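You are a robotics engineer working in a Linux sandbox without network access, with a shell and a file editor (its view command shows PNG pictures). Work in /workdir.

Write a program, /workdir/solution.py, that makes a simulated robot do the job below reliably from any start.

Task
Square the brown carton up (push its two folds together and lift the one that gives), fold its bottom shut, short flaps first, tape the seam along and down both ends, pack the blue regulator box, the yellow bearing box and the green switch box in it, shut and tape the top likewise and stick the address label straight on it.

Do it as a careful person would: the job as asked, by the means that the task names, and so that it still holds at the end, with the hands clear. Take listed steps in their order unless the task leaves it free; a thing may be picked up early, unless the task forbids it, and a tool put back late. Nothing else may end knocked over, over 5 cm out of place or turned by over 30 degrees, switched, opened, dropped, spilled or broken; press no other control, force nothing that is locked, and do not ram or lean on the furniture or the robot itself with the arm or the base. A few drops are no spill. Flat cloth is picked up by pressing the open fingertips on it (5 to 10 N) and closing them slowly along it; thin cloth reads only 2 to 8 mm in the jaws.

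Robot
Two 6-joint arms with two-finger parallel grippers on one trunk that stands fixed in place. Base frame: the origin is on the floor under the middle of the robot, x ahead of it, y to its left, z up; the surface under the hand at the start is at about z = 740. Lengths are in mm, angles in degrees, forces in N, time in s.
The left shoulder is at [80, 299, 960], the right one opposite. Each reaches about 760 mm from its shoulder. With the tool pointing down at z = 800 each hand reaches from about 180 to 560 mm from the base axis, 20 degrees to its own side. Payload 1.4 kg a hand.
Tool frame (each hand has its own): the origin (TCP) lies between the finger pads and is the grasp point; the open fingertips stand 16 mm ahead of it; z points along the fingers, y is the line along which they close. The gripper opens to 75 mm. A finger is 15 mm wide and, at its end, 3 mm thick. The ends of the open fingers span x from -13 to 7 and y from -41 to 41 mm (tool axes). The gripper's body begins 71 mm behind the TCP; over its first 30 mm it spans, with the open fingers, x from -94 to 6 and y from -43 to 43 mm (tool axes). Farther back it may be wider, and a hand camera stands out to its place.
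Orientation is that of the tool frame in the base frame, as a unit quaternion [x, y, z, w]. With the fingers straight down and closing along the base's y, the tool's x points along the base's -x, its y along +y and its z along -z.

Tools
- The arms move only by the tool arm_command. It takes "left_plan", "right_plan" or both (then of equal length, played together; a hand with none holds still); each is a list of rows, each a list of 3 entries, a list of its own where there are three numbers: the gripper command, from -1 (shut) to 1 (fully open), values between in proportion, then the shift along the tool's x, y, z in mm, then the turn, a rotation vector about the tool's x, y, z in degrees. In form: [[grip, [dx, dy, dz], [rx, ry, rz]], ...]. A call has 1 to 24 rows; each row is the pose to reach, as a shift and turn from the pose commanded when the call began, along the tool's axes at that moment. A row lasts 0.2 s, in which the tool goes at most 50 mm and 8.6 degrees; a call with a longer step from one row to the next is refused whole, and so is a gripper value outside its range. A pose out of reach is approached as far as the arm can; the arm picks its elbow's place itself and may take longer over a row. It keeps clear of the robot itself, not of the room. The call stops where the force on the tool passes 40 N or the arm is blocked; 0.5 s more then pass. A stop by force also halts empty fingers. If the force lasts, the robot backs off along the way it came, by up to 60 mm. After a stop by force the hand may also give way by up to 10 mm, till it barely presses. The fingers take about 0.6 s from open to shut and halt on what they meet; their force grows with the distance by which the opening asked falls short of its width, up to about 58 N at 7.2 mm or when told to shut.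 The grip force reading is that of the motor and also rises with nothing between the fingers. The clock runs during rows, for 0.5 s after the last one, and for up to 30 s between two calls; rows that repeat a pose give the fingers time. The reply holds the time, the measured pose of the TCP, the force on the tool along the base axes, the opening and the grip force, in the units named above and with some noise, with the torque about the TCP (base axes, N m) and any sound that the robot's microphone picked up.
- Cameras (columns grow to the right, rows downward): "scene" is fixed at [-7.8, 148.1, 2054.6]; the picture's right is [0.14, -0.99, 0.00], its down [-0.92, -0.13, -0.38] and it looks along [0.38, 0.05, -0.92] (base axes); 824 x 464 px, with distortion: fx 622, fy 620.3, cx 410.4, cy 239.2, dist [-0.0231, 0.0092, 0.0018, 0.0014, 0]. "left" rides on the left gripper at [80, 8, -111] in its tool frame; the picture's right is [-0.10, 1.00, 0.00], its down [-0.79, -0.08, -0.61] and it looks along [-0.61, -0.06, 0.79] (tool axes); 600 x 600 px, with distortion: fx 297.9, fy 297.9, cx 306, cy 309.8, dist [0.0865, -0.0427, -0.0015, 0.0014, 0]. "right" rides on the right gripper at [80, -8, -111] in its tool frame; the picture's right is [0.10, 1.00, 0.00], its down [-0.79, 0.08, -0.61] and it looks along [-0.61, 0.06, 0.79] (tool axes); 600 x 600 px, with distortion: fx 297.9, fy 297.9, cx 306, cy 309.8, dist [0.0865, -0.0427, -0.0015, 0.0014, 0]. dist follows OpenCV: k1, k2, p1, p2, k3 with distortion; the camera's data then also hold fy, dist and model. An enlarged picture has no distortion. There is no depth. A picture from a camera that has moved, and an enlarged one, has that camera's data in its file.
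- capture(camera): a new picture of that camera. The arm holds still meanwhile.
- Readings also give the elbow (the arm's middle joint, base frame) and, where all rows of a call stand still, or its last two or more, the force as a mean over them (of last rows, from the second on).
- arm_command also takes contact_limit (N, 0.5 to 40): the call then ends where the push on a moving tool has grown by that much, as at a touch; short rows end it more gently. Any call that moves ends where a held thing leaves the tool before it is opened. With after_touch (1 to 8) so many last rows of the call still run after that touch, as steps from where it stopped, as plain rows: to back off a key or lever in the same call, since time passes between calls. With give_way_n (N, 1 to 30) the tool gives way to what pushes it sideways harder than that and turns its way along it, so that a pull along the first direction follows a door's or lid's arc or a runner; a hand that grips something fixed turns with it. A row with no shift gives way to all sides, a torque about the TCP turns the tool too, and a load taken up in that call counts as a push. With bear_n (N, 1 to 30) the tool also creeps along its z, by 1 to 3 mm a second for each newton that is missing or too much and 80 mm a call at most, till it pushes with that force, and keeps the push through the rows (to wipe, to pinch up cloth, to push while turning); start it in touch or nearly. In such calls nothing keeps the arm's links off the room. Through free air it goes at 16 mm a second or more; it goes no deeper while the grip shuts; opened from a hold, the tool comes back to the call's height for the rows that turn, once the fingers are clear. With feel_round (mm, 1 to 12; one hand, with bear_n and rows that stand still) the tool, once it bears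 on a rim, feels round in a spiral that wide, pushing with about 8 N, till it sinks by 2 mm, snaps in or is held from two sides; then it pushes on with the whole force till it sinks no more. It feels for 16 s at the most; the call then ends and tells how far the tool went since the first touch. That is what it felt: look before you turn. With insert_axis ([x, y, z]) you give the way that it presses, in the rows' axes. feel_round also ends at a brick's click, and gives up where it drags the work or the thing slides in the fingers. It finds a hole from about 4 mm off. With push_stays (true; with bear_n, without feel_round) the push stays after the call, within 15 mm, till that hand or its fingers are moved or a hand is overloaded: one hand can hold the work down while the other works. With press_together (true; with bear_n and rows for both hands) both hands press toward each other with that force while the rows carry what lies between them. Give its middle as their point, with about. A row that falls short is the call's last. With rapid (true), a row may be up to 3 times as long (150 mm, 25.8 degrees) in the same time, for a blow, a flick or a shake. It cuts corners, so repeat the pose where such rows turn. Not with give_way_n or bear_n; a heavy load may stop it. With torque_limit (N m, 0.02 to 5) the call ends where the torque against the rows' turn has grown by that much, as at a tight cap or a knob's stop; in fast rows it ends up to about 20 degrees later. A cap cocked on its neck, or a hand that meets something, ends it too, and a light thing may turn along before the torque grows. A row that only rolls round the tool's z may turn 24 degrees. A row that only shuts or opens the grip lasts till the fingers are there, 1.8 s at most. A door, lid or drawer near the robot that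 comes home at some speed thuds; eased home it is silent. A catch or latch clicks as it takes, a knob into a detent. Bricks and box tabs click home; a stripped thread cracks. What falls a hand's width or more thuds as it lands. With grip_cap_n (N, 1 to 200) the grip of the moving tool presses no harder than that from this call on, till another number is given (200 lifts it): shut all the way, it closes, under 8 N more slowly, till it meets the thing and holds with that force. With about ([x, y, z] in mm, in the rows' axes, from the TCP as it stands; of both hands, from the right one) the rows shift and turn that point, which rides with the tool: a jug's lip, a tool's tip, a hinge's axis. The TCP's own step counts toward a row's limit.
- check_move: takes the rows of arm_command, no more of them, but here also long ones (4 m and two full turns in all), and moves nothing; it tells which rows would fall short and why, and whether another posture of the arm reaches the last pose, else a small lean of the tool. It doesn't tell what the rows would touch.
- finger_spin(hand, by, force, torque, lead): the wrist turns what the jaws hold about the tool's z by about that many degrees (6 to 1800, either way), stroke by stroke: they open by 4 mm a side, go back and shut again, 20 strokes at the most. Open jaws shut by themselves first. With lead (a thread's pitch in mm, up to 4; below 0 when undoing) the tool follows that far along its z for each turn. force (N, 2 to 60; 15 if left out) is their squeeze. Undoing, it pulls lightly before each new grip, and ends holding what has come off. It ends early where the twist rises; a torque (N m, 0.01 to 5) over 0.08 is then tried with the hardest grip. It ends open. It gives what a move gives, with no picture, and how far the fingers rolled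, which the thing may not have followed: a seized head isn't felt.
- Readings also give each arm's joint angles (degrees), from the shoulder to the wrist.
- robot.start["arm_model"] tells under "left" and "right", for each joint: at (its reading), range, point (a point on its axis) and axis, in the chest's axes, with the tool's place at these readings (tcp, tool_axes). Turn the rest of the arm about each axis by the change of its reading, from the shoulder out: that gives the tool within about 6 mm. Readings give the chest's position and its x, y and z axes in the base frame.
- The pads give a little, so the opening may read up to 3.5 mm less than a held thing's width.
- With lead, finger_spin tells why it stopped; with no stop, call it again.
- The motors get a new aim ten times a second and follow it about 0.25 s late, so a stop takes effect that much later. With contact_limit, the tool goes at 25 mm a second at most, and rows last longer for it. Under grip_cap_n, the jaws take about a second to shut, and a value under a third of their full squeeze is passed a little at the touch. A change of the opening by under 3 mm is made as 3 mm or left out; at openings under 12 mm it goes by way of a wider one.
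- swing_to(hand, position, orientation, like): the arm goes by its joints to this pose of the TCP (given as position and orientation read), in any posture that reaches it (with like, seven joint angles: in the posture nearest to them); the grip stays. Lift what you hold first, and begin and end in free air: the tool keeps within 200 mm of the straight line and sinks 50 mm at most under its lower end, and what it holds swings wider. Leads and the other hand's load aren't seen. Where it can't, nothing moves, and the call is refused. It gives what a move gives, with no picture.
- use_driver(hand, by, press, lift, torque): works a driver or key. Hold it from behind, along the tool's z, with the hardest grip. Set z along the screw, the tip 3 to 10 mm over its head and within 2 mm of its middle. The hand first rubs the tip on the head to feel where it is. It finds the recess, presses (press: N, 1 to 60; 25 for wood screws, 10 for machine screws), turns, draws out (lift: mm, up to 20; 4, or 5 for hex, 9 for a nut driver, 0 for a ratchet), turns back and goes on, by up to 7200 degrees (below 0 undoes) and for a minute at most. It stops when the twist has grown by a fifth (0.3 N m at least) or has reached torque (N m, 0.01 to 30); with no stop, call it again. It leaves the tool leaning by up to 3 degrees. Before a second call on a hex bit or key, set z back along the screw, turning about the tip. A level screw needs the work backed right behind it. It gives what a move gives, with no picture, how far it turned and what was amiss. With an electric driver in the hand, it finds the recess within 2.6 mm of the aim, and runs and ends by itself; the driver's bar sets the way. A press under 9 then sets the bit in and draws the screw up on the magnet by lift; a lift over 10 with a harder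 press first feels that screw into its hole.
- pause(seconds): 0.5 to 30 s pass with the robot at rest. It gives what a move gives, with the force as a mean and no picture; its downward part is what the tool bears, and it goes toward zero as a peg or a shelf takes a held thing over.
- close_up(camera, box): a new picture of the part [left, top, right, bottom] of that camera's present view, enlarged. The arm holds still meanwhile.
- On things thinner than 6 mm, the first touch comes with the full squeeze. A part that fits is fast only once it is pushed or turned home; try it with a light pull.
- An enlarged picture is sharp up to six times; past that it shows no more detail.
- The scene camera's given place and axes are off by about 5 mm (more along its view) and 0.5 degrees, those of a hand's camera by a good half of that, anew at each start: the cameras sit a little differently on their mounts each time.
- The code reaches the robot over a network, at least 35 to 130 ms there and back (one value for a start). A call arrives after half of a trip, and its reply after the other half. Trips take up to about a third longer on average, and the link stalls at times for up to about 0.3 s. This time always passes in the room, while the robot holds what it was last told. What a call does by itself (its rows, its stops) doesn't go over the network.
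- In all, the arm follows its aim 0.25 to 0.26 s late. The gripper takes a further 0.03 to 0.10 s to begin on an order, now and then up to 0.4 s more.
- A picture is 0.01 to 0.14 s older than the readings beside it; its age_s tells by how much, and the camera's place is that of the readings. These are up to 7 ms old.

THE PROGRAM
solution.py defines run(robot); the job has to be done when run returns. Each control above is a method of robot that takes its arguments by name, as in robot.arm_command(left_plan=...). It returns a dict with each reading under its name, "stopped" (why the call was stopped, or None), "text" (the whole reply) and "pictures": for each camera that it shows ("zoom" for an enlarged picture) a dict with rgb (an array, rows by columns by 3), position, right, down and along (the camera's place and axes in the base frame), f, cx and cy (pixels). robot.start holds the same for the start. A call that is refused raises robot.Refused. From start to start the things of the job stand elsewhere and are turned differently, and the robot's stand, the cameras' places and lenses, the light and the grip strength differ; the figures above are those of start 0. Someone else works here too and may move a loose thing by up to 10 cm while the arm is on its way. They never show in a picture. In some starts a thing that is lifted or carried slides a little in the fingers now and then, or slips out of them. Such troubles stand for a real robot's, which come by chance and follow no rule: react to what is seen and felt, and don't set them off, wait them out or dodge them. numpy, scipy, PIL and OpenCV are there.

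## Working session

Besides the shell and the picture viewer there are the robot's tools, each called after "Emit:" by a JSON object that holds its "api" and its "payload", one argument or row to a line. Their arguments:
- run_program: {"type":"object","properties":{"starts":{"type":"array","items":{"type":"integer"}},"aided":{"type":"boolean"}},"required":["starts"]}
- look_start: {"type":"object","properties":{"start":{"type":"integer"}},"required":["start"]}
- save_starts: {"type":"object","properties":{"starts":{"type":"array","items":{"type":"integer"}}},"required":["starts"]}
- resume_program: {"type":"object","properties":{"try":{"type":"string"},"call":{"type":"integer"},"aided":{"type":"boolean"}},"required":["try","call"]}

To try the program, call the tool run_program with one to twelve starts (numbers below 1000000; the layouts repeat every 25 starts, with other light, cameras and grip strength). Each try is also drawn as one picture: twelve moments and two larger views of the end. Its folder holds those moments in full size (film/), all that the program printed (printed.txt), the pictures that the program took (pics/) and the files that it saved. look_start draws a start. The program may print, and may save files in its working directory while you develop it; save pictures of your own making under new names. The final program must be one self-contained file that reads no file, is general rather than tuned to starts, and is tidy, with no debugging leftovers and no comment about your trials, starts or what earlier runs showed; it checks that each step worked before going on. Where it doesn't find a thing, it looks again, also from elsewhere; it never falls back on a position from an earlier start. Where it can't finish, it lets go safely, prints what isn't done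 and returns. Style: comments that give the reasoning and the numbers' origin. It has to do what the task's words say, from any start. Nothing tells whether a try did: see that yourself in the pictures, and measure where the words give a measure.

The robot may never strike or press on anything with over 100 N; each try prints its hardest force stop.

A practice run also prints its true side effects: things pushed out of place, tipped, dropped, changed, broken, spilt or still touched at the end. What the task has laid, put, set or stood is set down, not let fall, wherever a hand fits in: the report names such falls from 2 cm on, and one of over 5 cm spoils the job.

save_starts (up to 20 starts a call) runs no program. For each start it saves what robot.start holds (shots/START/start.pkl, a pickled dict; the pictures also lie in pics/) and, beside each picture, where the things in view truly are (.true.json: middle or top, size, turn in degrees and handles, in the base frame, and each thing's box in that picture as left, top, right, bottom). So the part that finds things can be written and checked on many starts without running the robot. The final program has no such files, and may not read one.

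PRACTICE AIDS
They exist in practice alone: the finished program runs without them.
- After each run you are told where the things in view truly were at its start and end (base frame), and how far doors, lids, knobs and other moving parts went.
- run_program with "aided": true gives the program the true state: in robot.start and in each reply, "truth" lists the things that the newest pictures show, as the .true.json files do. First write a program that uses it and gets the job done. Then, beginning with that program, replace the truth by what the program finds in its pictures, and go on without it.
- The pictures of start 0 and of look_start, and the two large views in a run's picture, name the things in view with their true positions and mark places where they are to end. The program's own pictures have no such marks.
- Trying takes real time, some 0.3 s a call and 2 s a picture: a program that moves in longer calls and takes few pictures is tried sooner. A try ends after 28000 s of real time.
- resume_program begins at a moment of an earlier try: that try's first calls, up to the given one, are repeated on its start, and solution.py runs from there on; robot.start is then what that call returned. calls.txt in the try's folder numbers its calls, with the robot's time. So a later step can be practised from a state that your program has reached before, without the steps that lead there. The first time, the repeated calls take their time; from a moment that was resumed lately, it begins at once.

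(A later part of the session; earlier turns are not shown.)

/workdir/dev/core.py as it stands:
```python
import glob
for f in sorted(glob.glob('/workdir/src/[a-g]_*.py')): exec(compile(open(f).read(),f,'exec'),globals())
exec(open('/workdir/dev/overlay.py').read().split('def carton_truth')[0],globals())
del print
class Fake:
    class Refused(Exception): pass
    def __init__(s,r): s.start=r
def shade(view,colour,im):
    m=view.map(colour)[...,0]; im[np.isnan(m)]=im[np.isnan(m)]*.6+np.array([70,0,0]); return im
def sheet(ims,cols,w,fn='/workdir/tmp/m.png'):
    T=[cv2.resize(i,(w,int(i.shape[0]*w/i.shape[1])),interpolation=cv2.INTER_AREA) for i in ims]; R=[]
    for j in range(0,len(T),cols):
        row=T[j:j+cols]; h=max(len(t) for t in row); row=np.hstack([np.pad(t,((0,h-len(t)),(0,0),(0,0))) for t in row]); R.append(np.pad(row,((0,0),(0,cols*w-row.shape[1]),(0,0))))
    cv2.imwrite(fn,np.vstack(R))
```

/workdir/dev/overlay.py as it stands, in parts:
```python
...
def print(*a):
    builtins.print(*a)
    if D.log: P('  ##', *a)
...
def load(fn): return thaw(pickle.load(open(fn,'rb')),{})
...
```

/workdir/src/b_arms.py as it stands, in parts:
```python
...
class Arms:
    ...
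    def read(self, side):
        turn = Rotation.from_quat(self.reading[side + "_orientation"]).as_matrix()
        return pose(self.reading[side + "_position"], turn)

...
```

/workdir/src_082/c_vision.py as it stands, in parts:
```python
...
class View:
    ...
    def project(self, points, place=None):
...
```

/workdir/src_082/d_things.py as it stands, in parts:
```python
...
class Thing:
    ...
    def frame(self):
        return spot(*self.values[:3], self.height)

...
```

```bash
cd /workdir; grep -B8 -A40 "slipped" runs/082_start54/log.txt | cut -c1-180; echo; awk '/STEP.*peel_label/{p=1} p' runs/082_start69/log.txt | cut -c1-180 | head -60
```

```text
     !! 300 heard: rip, snap
    300 run_gun:1749 r tip[ 415   72 1095] e[ 0  1 15] r[ 3 -1  0] F[0 0 2] o21.8
         roller [  2.4 137.5 -12. ]
    301 run_gun:1751 r tip[ 460  -74 1181] e[  2   5 -38] r[-4  6  0] F[ 4  5 -1] o21.8
         roller [11.8  3.3 76.7]
     !! 302 heard: rip, snap, thud / stopped in row 9 (right hand): the held thing left the tool; the commanded pose is now the measured one
    302 put_gun:1291 r tip[ 523 -204 1056] e[ 75 247 249] r[ 42 -59 -33] F[1 1 0] o0.0
  ## tape: the arm stopped: stopped in row 9 (right hand): the held thing left the tool; the commanded pose is now the measured one
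  ## the tape gun has slipped out of the fingers
    303 let_go:1173 r tip[ 524 -204 1056] e[0 0 0] r[0 0 0] F[-0  0 -0] o45.0
    304 back_off:1186 r tip[ 496 -206 1141] e[-1 -2  1] r[ 0 -0  0] F[-3 -3 -6] o45.0
STEP 305 t=540 [12] tape  #1
    306 look:1147 l tip[ 288  252 1030] e[2 1 1] r[0 0 0] F[ 0 -0 -0] o56.6 | r tip[ 289 -253 1030] e[ 2 -2  2] r[-1  0  0] F[1 2 1] o45.0
  see 311 Carton#0 slr s=0.92 [423.6 -64.2  16.3  90.4  89.5  89.7  90.   90. ] (0.6s) TRUE 
  tape (np.True_, np.True_, np.False_)
  tape (np.True_, np.True_, np.False_)
STEP 312 t=548 [12] place [425, -50, 17] #0
    314 place:1541 l tip[344  78 970] e[-3  2 -2] r[ 0  0 -0] F[-4  3 -3] o0.0 | r tip[ 431 -224  973] e[-4 -1  0] r[-0  0  0] F[-2 -0 -1] o0.0
  see 317 Carton#0 slr s=0.87 [421.2 -64.6 196.3  90.4  89.2  89.   90.   90. ] (0.4s) TRUE 
    318 place:1544 l tip[351  66 902] e[2 0 5] r[-0 -0 -0] F[-1  1  2] o0.0 | r tip[ 434 -215  904] e[ 2 -2  6] r[ 0 -1  0] F[0 0 2] o0.0
    319 place:1545 l tip[355  45 900] e[ -8  16 -11] r[3 2 1] F[-5  6 -1] o0.0 | r tip[ 424 -193  895] e[  8 -12  -5] r[-2 -1 -2] F[ 4 -4 -1] o0.0
    320 place:1546 l tip[475  50 899] e[15 10  1] r[ 2 -4  2] F[-7  2 -1] o0.0 | r tip[274 -93 897] e[-16 -12 -16] r[-4  4  1] F[-3 -4 -2] o0.0
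    321 place:1548 l tip[494  62 900] e[-1  0  2] r[ 0 -0  0] F[-6 -0  0] o0.0 | r tip[ 258 -104  898] e[3 2 1] r[ 0 -0 -0] F[3 1 1] o0.0
    322 place:1549 l tip[502  67 973] e[-2 -0 -0] r[0 0 0] F[-8 -1 -3] o0.0 | r tip[ 246 -112  968] e[-1 -0 -5] r[-0  1  0] F[ 1 -1 -3] o0.0
STEP 323 t=568 [12] place [425, -50, 17] #1
    325 look:1147 l tip[ 289  250 1031] e[ 3 -1  2] r[-0 -0 -0] F[ 0 -0  1] o0.0 | r tip[ 286 -251 1025] e[-1 -0 -4] r[-0  1 -0] F[ 0  1 -0] o0.0
  see 328 Carton#0 slr s=0.93 [395.6 -47.2 125.4  89.9  89.4  89.5  90.   90. ] (0.6s) TRUE 
    330 place:1541 l tip[324  54 971] e[-2  3 -1] r[ 0  0 -0] F[-1  2 -1] o0.0 | r tip[ 464 -146  974] e[-3 -1  1] r[ 0 -0  0] F[-3 -1 -1] o0.0
  see 333 Carton#0 slr s=0.93 [393.3 -46.8 125.8  90.1  89.2  89.2  90.   90. ] (0.4s) TRUE 
    334 place:1544 l tip[333  44 901] e[1 1 4] r[-0 -0 -0] F[1 1 2] o0.0 | r tip[ 463 -138  903] e[ 2 -1  5] r[ 0 -1  0] F[ 1 -2  2] o0.0
    335 place:1545 l tip[344  26 899] e[-15  16 -14] r[ 4  3 -0] F[-3  2  0] o0.0 | r tip[ 446 -118  893] e[ 14 -10  -5] r[-2 -2 -2] F[ 4 -1 -2] o0.0
    336 place:1546 l tip[467   1 898] e[16 10 -0] r[ 2 -4  3] F[-3  2 -1] o0.0 | r tip[ 324 -102  896] e[-15 -12 -18] r[-4  5  1] F[ 2  0 -0] o0.0
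    337 place:1548 l tip[486  13 900] e[-1 -0  3] r[ 0 -0  1] F[-7  2  0] o0.0 | r tip[ 306 -113  897] e[2 1 0] r[ 0 -0  0] F[-2 -1 -1] o0.0
    338 place:1549 l tip[495  17 971] e[-0 -1 -1] r[0 0 0] F[-4  0 -1] o0.0 | r tip[ 296 -121  967] e[ 0 -1 -5] r[-0  1  0] F[ 0 -1 -3] o0.0
STEP 339 t=600 [12] place [425, -50, 17] #2
    341 look:1147 l tip[ 289  252 1030] e[2 1 1] r[ 0 -0  0] F[ 2 -1  1] o0.0 | r tip[ 286 -251 1025] e[-1 -1 -3] r[-0  1 -0] F[1 0 0] o0.0
  see 344 Carton#0 slr s=0.92 [394.3 -49.1  35.2  90.5  89.1  89.3  90.   90. ] (0.6s) TRUE 
    346 place:1541 l tip[273  62 971] e[-3  3 -2] r[ 0  0 -0] F[-1  3 -2] o0.0 | r tip[ 454 -198  974] e[-2 -1  1] r[ 0 -0  0] F[-4 -1 -1] o0.0
  see 349 Carton#0 slr s=0.91 [391.4 -49.   35.4  90.3  88.6  88.9  90.   90. ] (0.4s) TRUE 
    350 place:1544 l tip[282  50 901] e[0 0 4] r[-0 -0 -0] F[-0 -0  2] o0.0 | r tip[ 454 -189  904] e[ 3 -1  7] r[ 0 -1  0] F[ 2 -2  2] o0.0
    351 place:1545 l tip[294  33 899] e[-14  17 -14] r[ 4  3 -0] F[-4  6 -2] o0.0 | r tip[ 437 -170  895] e[ 14 -10  -2] r[-2 -3 -2] F[ 6 -3 -1] o0.0
    352 place:1546 l tip[351  59 897] e[-12  15 -13] r[4 3 1] F[-5  4 -2] o0.0 | r tip[ 426 -177  895] e[  8 -11  -5] r[-2 -1 -1] F[ 8 -3 -0] o0.0
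    353 place:1548 l tip[350  79 896] e[ 0 -1 -1] r[ 0  0 -0] F[ 3 -1 -2] o0.0 | r tip[ 434 -199  898] e[-1  1  1] r[-0 -0 -0] F[-4  1 -1] o0.0
    354 place:1549 l tip[345  89 967] e[-1 -0 -5] r[0 0 0] F[-1  0 -3] o0.0 | r tip[ 438 -209  966] e[ 0  0 -7] r[-0  1 -0] F[-2  1 -3] o0.0
STEP 355 t=630 [12] place [425, -50, 17] #3
    357 look:1147 l tip[ 288  252 1029] e[2 1 0] r[ 1 -0  0] F[ 0 -0  1] o0.0 | r tip[ 288 -252 1028] e[ 1 -1 -0] r[-0 -0 -0] F[2 1 1] o0.0
  see 360 Carton#0 slr s=0.94 [422.6 -50.6  17.4  90.3  88.8  89.2  90.   90. ] (0.7s) TRUE 
STEP 361 t=640 [12] move_gun  #0
  see 364 Gun#0 slr s=0.10 [ 624.5 -391.1  -17.7] (0.7s) TRUE 

STEP 810 t=1399 [23] peel_label  #0
  see 813 Label#0 slr s=0.90 [730.6 -19.6 -16.5] (0.3s) TRUE 
    816 peel_label:1950 r tip[629   6 870] e[ 1 -2  5] r[-0 -0  0] F[ 0 -1  0] o43.9
  see 819 Label#0 slr s=0.89 [730.8 -19.  -16.6] (0.3s) TRUE 
     margin right -1 [637.6   8.  832. ] [ 36.2  61.6  75.4  -9.4 136.2 119.1]
    820 peel_label:1953 r tip[648  -1 828] e[-2 -2  4] r[-0 -0  0] F[-7 -4  2] o43.9
     margin right -1 [639.5   9.2 829.9] [ 36.2  62.3  74.4  -9.2 136.2 119.1]
    821 peel_label:1953 r tip[651   1 828] e[-1 -2  6] r[-0 -0  0] F[-8 -6  3] o43.9
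    822 peel_label:1954 r tip[688 -10 833] e[-1  0  8] r[-0 -0 -0] F[-10  -5   3] o43.9
    823 peel_label:1954 r tip[688 -10 833] e[-2  1 13] r[-0 -1 -0] F[-13  -7   5] o43.9
    824 peel_label:1956 r tip[691 -11 828] e[ 1 -0  9] r[ 0 -1  0] F[-3 -1  2] o0.0
    825 peel_label:1957 r tip[691 -11 828] e[ 1 -0  9] r[ 0 -1  0] F[-1 -1  2] o0.0
     margin right -4 [606.   17.4 842. ] [ 39.2  56.5  82.8  -9.6 138.5 121.8]
     margin right -8 [567.6  28.8 852. ] [ 43.2  51.3  89.7  -8.3 141.5 125.9]
     margin right -10 [548.5  34.5 915. ] [ 45.3  41.9  90.1   2.6 143.  128.3]
    827 peel_label:1958 r tip[560  28 895] e[ 2  0 -6] r[0 0 0] F[ 5  5 -2] o0.0
STEP 828 t=1430 [23] peel_label  #1
    831 peel_label:1945 r tip[ 288 -252 1029] e[ 1 -1 -0] r[-1  0 -0] F[ 3 -3  4] o0.0
  see 836 Label#0 slr s=0.90 [730.7 -19.5 -16.6] (0.3s) TRUE 
    839 peel_label:1950 r tip[627   5 869] e[-1 -3  4] r[-0  0  1] F[-3 -3  2] o43.9
  see 842 Label#0 slr s=0.89 [730.9 -19.  -16.6] (0.3s) TRUE 
     margin right -1 [637.7   8.2 832. ] [ 36.3  61.6  75.3  -9.3 136.2 119.1]
    843 peel_label:1953 r tip[650  -0 829] e[ 0 -1  5] r[-1 -0 -0] F[-8 -5  4] o43.9
     margin right -1 [637.9   9.1 829.5] [ 36.3  62.1  75.   -9.4 136.3 119.2]
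    844 peel_label:1953 r tip[651   0 826] e[ 0 -2  4] r[-0 -0 -0] F[-4 -4  1] o43.9
    845 peel_label:1954 r tip[688 -10 832] e[-1  1  7] r[-0 -0  0] F[-12  -6   3] o43.9
    846 peel_label:1954 r tip[688  -9 832] e[-2  2 12] r[-0 -0 -0] F[-8 -3  5] o43.5
    847 peel_label:1956 r tip[691 -10 828] e[1 0 8] r[-0 -0 -0] F[-5 -3  1] o0.0
    848 peel_label:1957 r tip[691 -10 828] e[1 0 8] r[-0 -0 -0] F[-4 -2  1] o0.0
     margin right -4 [606.   17.6 842. ] [ 39.3  56.5  82.7  -9.5 138.6 121.9]
     margin right -8 [567.7  29.  852. ] [ 43.2  51.3  89.6  -8.2 141.5 125.9]
     margin right -10 [548.5  34.7 915. ] [ 45.3  42.   89.9   2.7 143.1 128.3]
    850 peel_label:1958 r tip[560  27 893] e[ 2 -0 -8] r[0 0 0] F[ 5  6 -3] o0.0
STEP 851 t=1473 [23] peel_label  #2
    854 peel_label:1945 r tip[ 288 -253 1029] e[ 1 -2  0] r[-0 -0 -0] F[ 2 -2  3] o0.0
  see 859 Label#0 slr s=0.90 [730.6 -19.4 -16.6] (0.3s) TRUE 
    862 peel_label:1950 r tip[627   5 869] e[-1 -3  3] r[-0  1  1] F[-4 -4  1] o44.5
  see 865 Label#0 slr s=0.89 [730.7 -19.  -16.6] (0.3s) TRUE 
     margin right -1 [637.6   8.3 832. ] [ 36.3  61.6  75.3  -9.3 136.3 119.2]
    866 peel_label:1953 r tip[649  -1 829] e[-1 -2  5] r[-0 -0  0] F[-7 -4  2] o44.5
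     margin right -1 [639.    9.7 829.6] [ 36.3  62.4  74.4  -9.1 136.3 119.2]
    867 peel_label:1953 r tip[651   0 827] e[-1 -2  5] r[-0 -0  0] F[-6 -4  2] o44.5
    868 peel_label:1954 r tip[688  -9 835] e[-1  1 10] r[ 0 -1 -0] F[-1  0  0] o44.5
    869 peel_label:1954 r tip[688  -9 834] e[-1  3 15] r[ 0 -1 -0] F[-10  -6   5] o44.5
    870 peel_label:1956 r tip[691  -9 827] e[ 1  2 10] r[ 0 -1  0] F[-1  0  1] o0.0
    871 peel_label:1957 r tip[691  -9 827] e[1 2 9] r[ 0 -1  0] F[-1  1  1] o0.0
     margin right -4 [606.   17.7 842. ] [ 39.3  56.5  82.6  -9.5 138.6 121.9]
     margin right -8 [567.7  29.1 852. ] [ 43.2  51.3  89.6  -8.1 141.6 126. ]
     margin right -10 [548.5  34.8 915. ] [ 45.3  42.   89.9   2.8 143.1 128.4]
    873 peel_label:1958 r tip[561  27 895] e[ 2 -1 -6] r[0 0 0] F[ 3  2 -1] o0.0
STEP 874 t=1516 [23] peel_label  #3
    877 peel_label:1945 r tip[ 289 -253 1030] e[ 2 -2  2] r[-0 -0 -0] F[1 0 2] o0.0
  see 882 Label#0 slr s=0.89 [730.6 -19.4 -16.6] (0.3s) TRUE 
    885 peel_label:1950 r tip[626   5 869] e[-1 -3  3] r[-0  0  1] F[-4 -5  2] o44.2
  see 888 Label#0 slr s=0.88 [731.  -19.  -16.6] (0.3s) TRUE 
     margin right -1 [637.7   8.2 832. ] [ 36.3  61.6  75.3  -9.3 136.2 119.1]
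    889 peel_label:1953 r tip[648  -1 828] e[-2 -2  4] r[-1  0 -0] F[-5 -4  2] o44.2
     margin right -1 [639.6   9.7 829.8] [ 36.3  62.4  74.2  -9.  136.2 119.1]
    890 peel_label:1953 r tip[652   2 827] e[-1 -1  6] r[-0 -0 -0] F[-6 -4  2] o44.2
    891 peel_label:1954 r tip[688  -9 835] e[-1  2 10] r[ 0 -1  0] F[-13  -7   4] o43.9
```

View /workdir/runs/082_start54/film.png

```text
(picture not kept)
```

```bash
cd /workdir; for s in 65 67; do grep -B7 -A12 "slipped" runs/082_start$s/log.txt | cut -c1-150; grep "Gun#" runs/082_start$s/log.txt | cut -c1-80 | tr '\n' ';' | cut -c1-1200; echo; done; ls runs/082_start69/pics | tail -50 | head -24 | tr '\n' ' '; ls runs/082_start69/film
```

```text
    376 grip:1276 r tip[ 416 -437  813] e[2 0 5] r[ 0 -1 -0] F[-0  0  2] o49.6
    377 grip:1277 r tip[ 418 -437  753] e[4 0 5] r[ 0 -1 -0] F[ 0 -1  3] o49.6
    378 grip:1277 r tip[ 416 -437  749] e[4 0 5] r[ 0 -0 -0] F[ 0 -1  2] o49.6
    379 grip:1278 r tip[ 415 -437  748] e[4 0 5] r[ 0 -0 -0] F[ 1 -0  2] o22.0
     !! 380 stopped in row 4 (right hand): the held thing left the tool; the commanded pose is now the measured one
    380 take_gun:1286 r tip[ 419 -446  800] e[-6  3 -9] r[1 2 0] F[-0 -0 -0] o0.0
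  ## tape: the arm stopped: stopped in row 4 (right hand): the held thing left the tool; the commanded pose is now the measured one
  ## the tape gun has slipped out of the fingers
    381 let_go:1173 r tip[ 420 -446  800] e[ 1 -0  0] r[-0 -0  0] F[ 1 -0 -0] o45.5
    382 back_off:1186 r tip[ 418 -440  893] e[-1  0 -6] r[ 0  1 -0] F[-1 -1 -2] o45.5
    383 back_off:1186 l tip[ 402   24 1116] e[-4  9 84] r[ -9 -11   0] F[ 4 -3  5] o55.4
STEP 384 t=668 [12] tape  #2
    385 look:1147 l tip[ 292  252 1055] e[ 3  3 23] r[ -9 -10   1] F[1 1 2] o55.4 | r tip[ 289 -251 1028] e[ 3 -0 -1] r[-1 -1  0] F[ 1 -2  2] o45.5
  see 390 Carton#0 slr s=0.93 [424.1 -51.6  16.8  90.2  89.7  89.7  90.   90. ] (0.6s) TRUE 
  tape (np.False_, np.True_, np.True_)
STEP 391 t=677 [12] place [425, -50, 17] #0
  tape (np.False_, np.True_, np.True_)
  see 392 Gun#0 s s=0.93 [ 422.7 -464.6  -92.2] (0.1s) TRUE 
    393 hold_shut:1693 l tip[ 402    8 1023] e[-4  1  0] r[ 0  0 -0] F[-5  5 -4] o74.5
  see 396 Carton#0 slr s=0.87 [424.4 -51.8  16.9  90.4  89.4  89.4  90.   90. ] (0.4s) TRUE 
  see 42 Gun#0 slr s=0.90 [ 471.8 -169.9    3.4] (0.7s) TRUE ;  see 46 Gun#0 slr s=0.89 [ 471.6 -170.     3.3] (0.3s) TRUE ;  see 50 Gun#0 slr s=0.90 [ 472.1 -169.2    3.1] (0.3s) TRUE ;  see 63 Gun#0 s s=0.94 [ 433.1 -468.4  -89.6] (0.1s) TRUE ;  see 263 Gun#0 s s=0.93 [ 432.7 -468.3  -90. ] (0.1s) TRUE ;  see 279 Gun#0 sr s=0.78 [ 430.4 -470.6  -90.3] (0.2s) TRUE ;  see 361 Gun#0 s s=0.89 [ 433.3 -470.   -89.3] (0.1s) TRUE ;  see 375 Gun#0 sr s=0.78 [ 431.2 -471.7  -89.8] (0.2s) TRUE ;  see 392 Gun#0 s s=0.93 [ 422.7 -464.6  -92.2] (0.1s) TRUE ;  see 406 Gun#0 sr s=0.76 [ 420.3 -465.8  -92.9] (0.2s) TRUE ;  see 681 Gun#0 s s=0.92 [ 432.4 -465.5  -89.1] (0.1s) TRUE ;  see 697 Gun#0 sr s=0.78 [ 430.3 -467.5  -89.7] (0.2s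) TRUE ;  see 779 Gun#0 s s=0.90 [ 431.3 -467.1  -88.9] (0.1s) TRUE ;  see 792 Gun#0 sr s=0.77 [ 429.1 -468.5  -89.4] (0.2s) TRUE ;  see 824 Gun#0 s s=0.89 [ 440.4 -468.4  -88. ] (0.1s) TRUE ;  see 838 Gun#0 sr s=0.77 [ 438.3 -470.   -88.4] (0.2s) TRUE ;  see 937 Gun#0 s s=0.90 [ 430.9 -466.4  -88.9] (0.1s) TRUE ;  see 941 Gun#0 sr s=0.82 [ 428.5 -468.3  -89.3] (0.2s) TRUE ;  see 955 Gun#0 slr s=0.91 [ 478.2 -172.9    4.6] (0.3s) TRUE ;

    658 grip:1277 r tip[ 415 -436  749] e[ 3 -0  3] r[ 0 -1 -0] F[-2 -0  2] o49.6
    659 grip:1278 r tip[ 414 -436  749] e[ 2 -1  3] r[ 0 -0 -0] F[ 0 -1  2] o21.9
    660 take_gun:1286 r tip[ 413 -436  789] e[-11  10 -21] r[4 3 0] F[ 3 -2 -6] o21.9
     !! 661 stopped in row 8 (right hand): the held thing left the tool; the commanded pose is now the measured one
    661 run_gun:1723 r tip[ 453 -439  878] e[ -94 -160 -188] r[-87  56  34] F[-0 -0 -0] o0.0
         roller [-236.2 -507.    37.9]
  ## tape: the arm stopped: stopped in row 8 (right hand): the held thing left the tool; the commanded pose is now the measured one
  ## the tape gun has slipped out of the fingers
    662 let_go:1173 r tip[ 453 -439  878] e[0 0 0] r[-0 -0  0] F[-2  0 -0] o44.5
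    663 back_off:1186 r tip[ 447 -433  971] e[ 1 -0 -6] r[0 1 0] F[-2 -0 -2] o44.5
    664 back_off:1186 l tip[ 455   18 1033] e[ 8  2 83] r[ -9 -12   1] F[-5  3 -6] o55.8
STEP 665 t=1190 [21] tape  #1
    666 look:1147 l tip[ 286  258 1049] e[-3 10 17] r[ -9 -12   1] F[3 0 2] o55.8 | r tip[ 288 -251 1030] e[ 2 -0  1] r[-1 -0  0] F[ 1 -0  2] o44.5
  see 671 Carton#1 slr s=0.94 [462.9 -50.6  16.   90.   55.1  54.   88.   88. ] (0.5s) TRUE 
STEP 672 t=1198 [21] place [425, -50, 17] #0
  see 673 Gun#0 s s=0.84 [ 401.4 -422.4  -71.8] (0.2s) TRUE 
    675 grip:1273 r tip[ 363 -364  822] e[-3  4  2] r[0 0 0] F[-5  1  1] o49.6
  see 677 Gun#0 sr s=0.81 [ 399.6 -427.1  -72.2] (0.2s) TRUE 
    678 grip:1276 r tip[ 367 -370  814] e[3 2 4] r[-0 -1  0] F[-1  1  3] o49.6
    679 grip:1277 r tip[ 368 -371  754] e[4 2 5] r[-0 -1  0] F[ 1 -0  2] o49.6
  see 42 Gun#0 slr s=0.91 [ 599.6 -250.8   12.7] (0.7s) TRUE ;  see 45 Gun#0 sr s=0.92 [ 598.2 -251.2   12.5] (0.2s) TRUE ;  see 48 Gun#0 sr s=0.93 [ 598.4 -249.5   12.3] (0.2s) TRUE ;  see 61 Gun#0 s s=0.89 [ 433.1 -469.6  -88.8] (0.2s) TRUE ;  see 246 Gun#0 s s=0.85 [ 433.4 -468.6  -88.9] (0.2s) TRUE ;  see 262 Gun#0 sr s=0.79 [ 431.7 -468.   -88.9] (0.2s) TRUE ;  see 345 Gun#0 s s=0.84 [ 432.7 -469.8  -89.6] (0.1s) TRUE ;  see 359 Gun#0 sr s=0.81 [ 430.4 -469.3  -89.8] (0.2s) TRUE ;  see 639 Gun#0 s s=0.85 [ 432.7 -471.3  -90.4] (0.1s) TRUE ;  see 655 Gun#0 sr s=0.78 [ 430.5 -470.6  -90.5] (0.2s) TRUE ;  see 673 Gun#0 s s=0.84 [ 401.4 -422.4  -71.8] (0.2s) TRUE ;  see 677 Gun#0 sr s=0.81 [ 399.6 -427.1  -72.2] (0.2s) TRUE ;  see 690 Gun#0 s s=0.85 [ 434.5 -465.1  -90. ] (0.1s) TRUE ;  see 709 Gun#0 sr s=0.81 [ 432.1 -465.2  -90. ] (0.2s) TRUE ;  see 761 Gun#0 s s=0.85 [ 432.9 -474.2  -89. ] (0.1s) TRUE ;  see 777 Gun#0 sr s=0.83 [ 430.8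 -473.3  -89.2] (0.2s) TRUE ;  see 860 Gun#0 s s=0.85 [ 433.5 -468.2  -89.5] (0.1s) TRUE ;  see 874 Gun#0 sr s=0.80 [ 431.6 -467.1  -89.6] (0.3s) TRUE ;  see 973 Gun#0 s s=0.85 [ 430.7 -468.7  -90. ] (0.1s) TRUE ;  see 977 Gun#0 sr s=0.83 [ 428.4 

921_right.json 921_right.png 934_zoom.json 934_zoom.png 935_left.json 935_left.png 936_zoom.json 936_zoom.png 937_left.json 937_left.png 938_right.json 938_right.png 942_zoom.json 942_zoom.png 943_left.json 943_left.png 944_right.json 944_right.png 958_zoom.json 958_zoom.png 959_left.json 959_left.png 960_zoom.json 960_zoom.png 00_0s.png
01_67s.png
02_118s.png
03_198s.png
04_326s.png
05_496s.png
06_782s.png
07_967s.png
08_1136s.png
09_1233s.png
10_1416s.png
11_1689s.png
```

```bash
cd /workdir; python3 - <<'E'
import cv2,numpy as np
a=cv2.imread('runs/082_start69/v0819.jpg'); print(a.shape)
exec(open('/workdir/dev/core.py').read())
d=load('runs/082_start69/v0819.pkl'); m=d['models'][0]
ims=[]
for v in d['views']:
    im=v.rgb[...,::-1].copy(); p=v.project(m.frame[:3,3][None])[0]; r=90 if v.camera=='left' else 150 if v.camera=='right' else 260
    im=np.pad(im,((r,r),(r,r),(0,0))); x,y=(p+r).astype(int); ims.append(cv2.resize(im[y-r:y+r,x-r:x+r],(620,620),interpolation=cv2.INTER_CUBIC))
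cv2.imwrite('tmp/m.png',np.hstack(ims))
E
```

```text
(400, 1516, 3)
```

View /workdir/tmp/m.png

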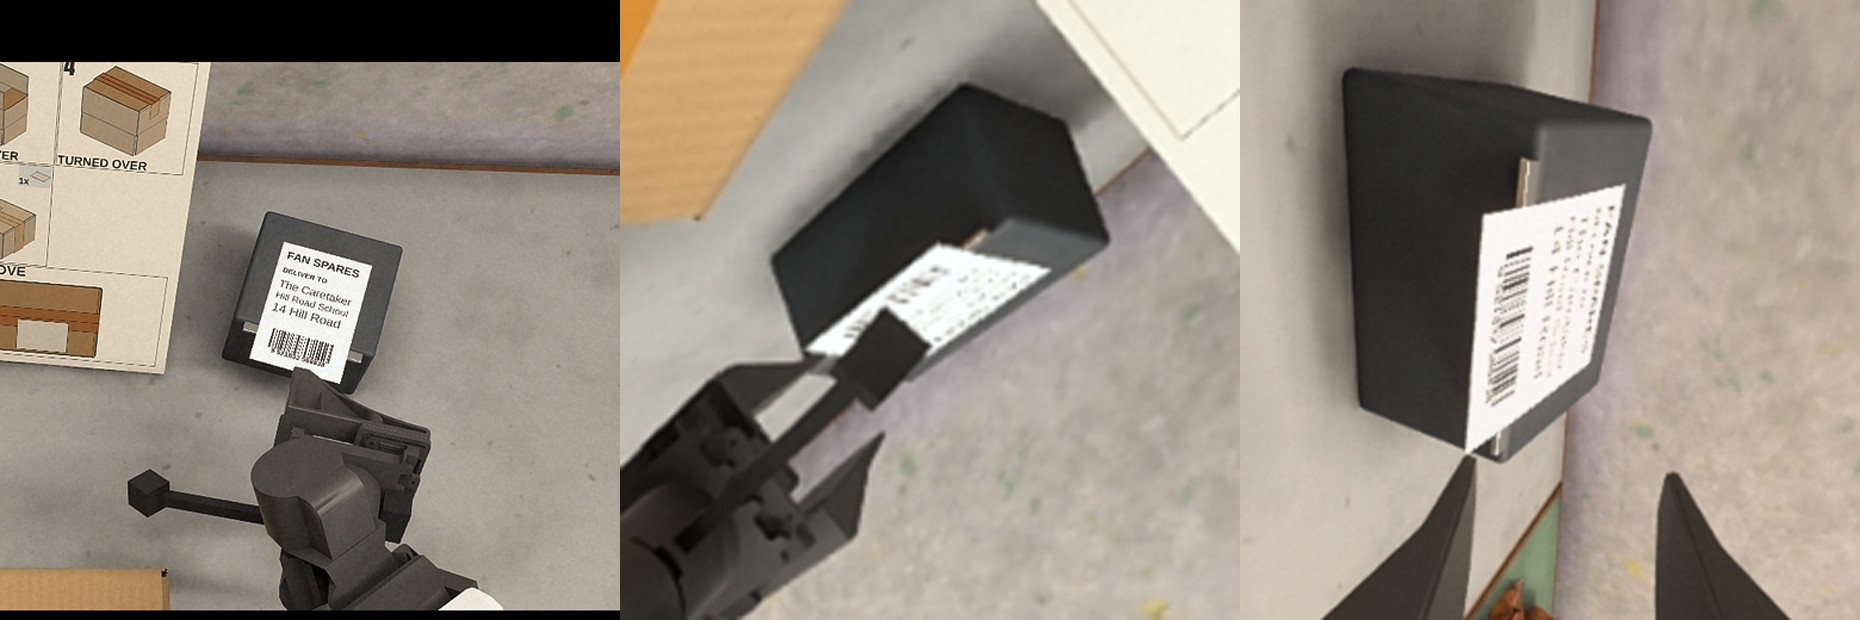

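```bash
cd /workdir; ls; wc -l src/*.py; ls runs 2>/dev/null | tail -20; cat dev/build.sh
```

```text
__pycache__
dev
pics
runs
shots
solution.py
src
src_077
src_079
src_081
src_082
start0
tmp
  119 src/a_geometry.py
  336 src/b_arms.py
  376 src/c_vision.py
  209 src/d_things.py
  156 src/e_job.py
  795 src/f_steps.py
   40 src/g_run.py
 2031 total
081_start31
081_start32
081_start33
081_start35
081_start37
081_start39
081_start46
081_start48
082_start52
082_start54
082_start59
082_start61
082_start63
082_start65
082_start66
082_start67
082_start69
082_start70
082_start72
082_start74
#!/bin/bash
# build.sh            -> final solution.py ; build.sh 'dict(until=5)' [extra.py] -> dev build
cd /workdir; cat src/[a-g]_*.py > solution.py
if [ -n "$1" ]; then cat dev/overlay.py >> solution.py; echo "OPT.update($1)" >> solution.py; [ -n "$2" ] && cat $2 >> solution.py; fi
python3 -m py_compile solution.py && python3 -m pyflakes solution.py 2>/dev/null | grep -v "imported but unused\|redefinition" | head
```

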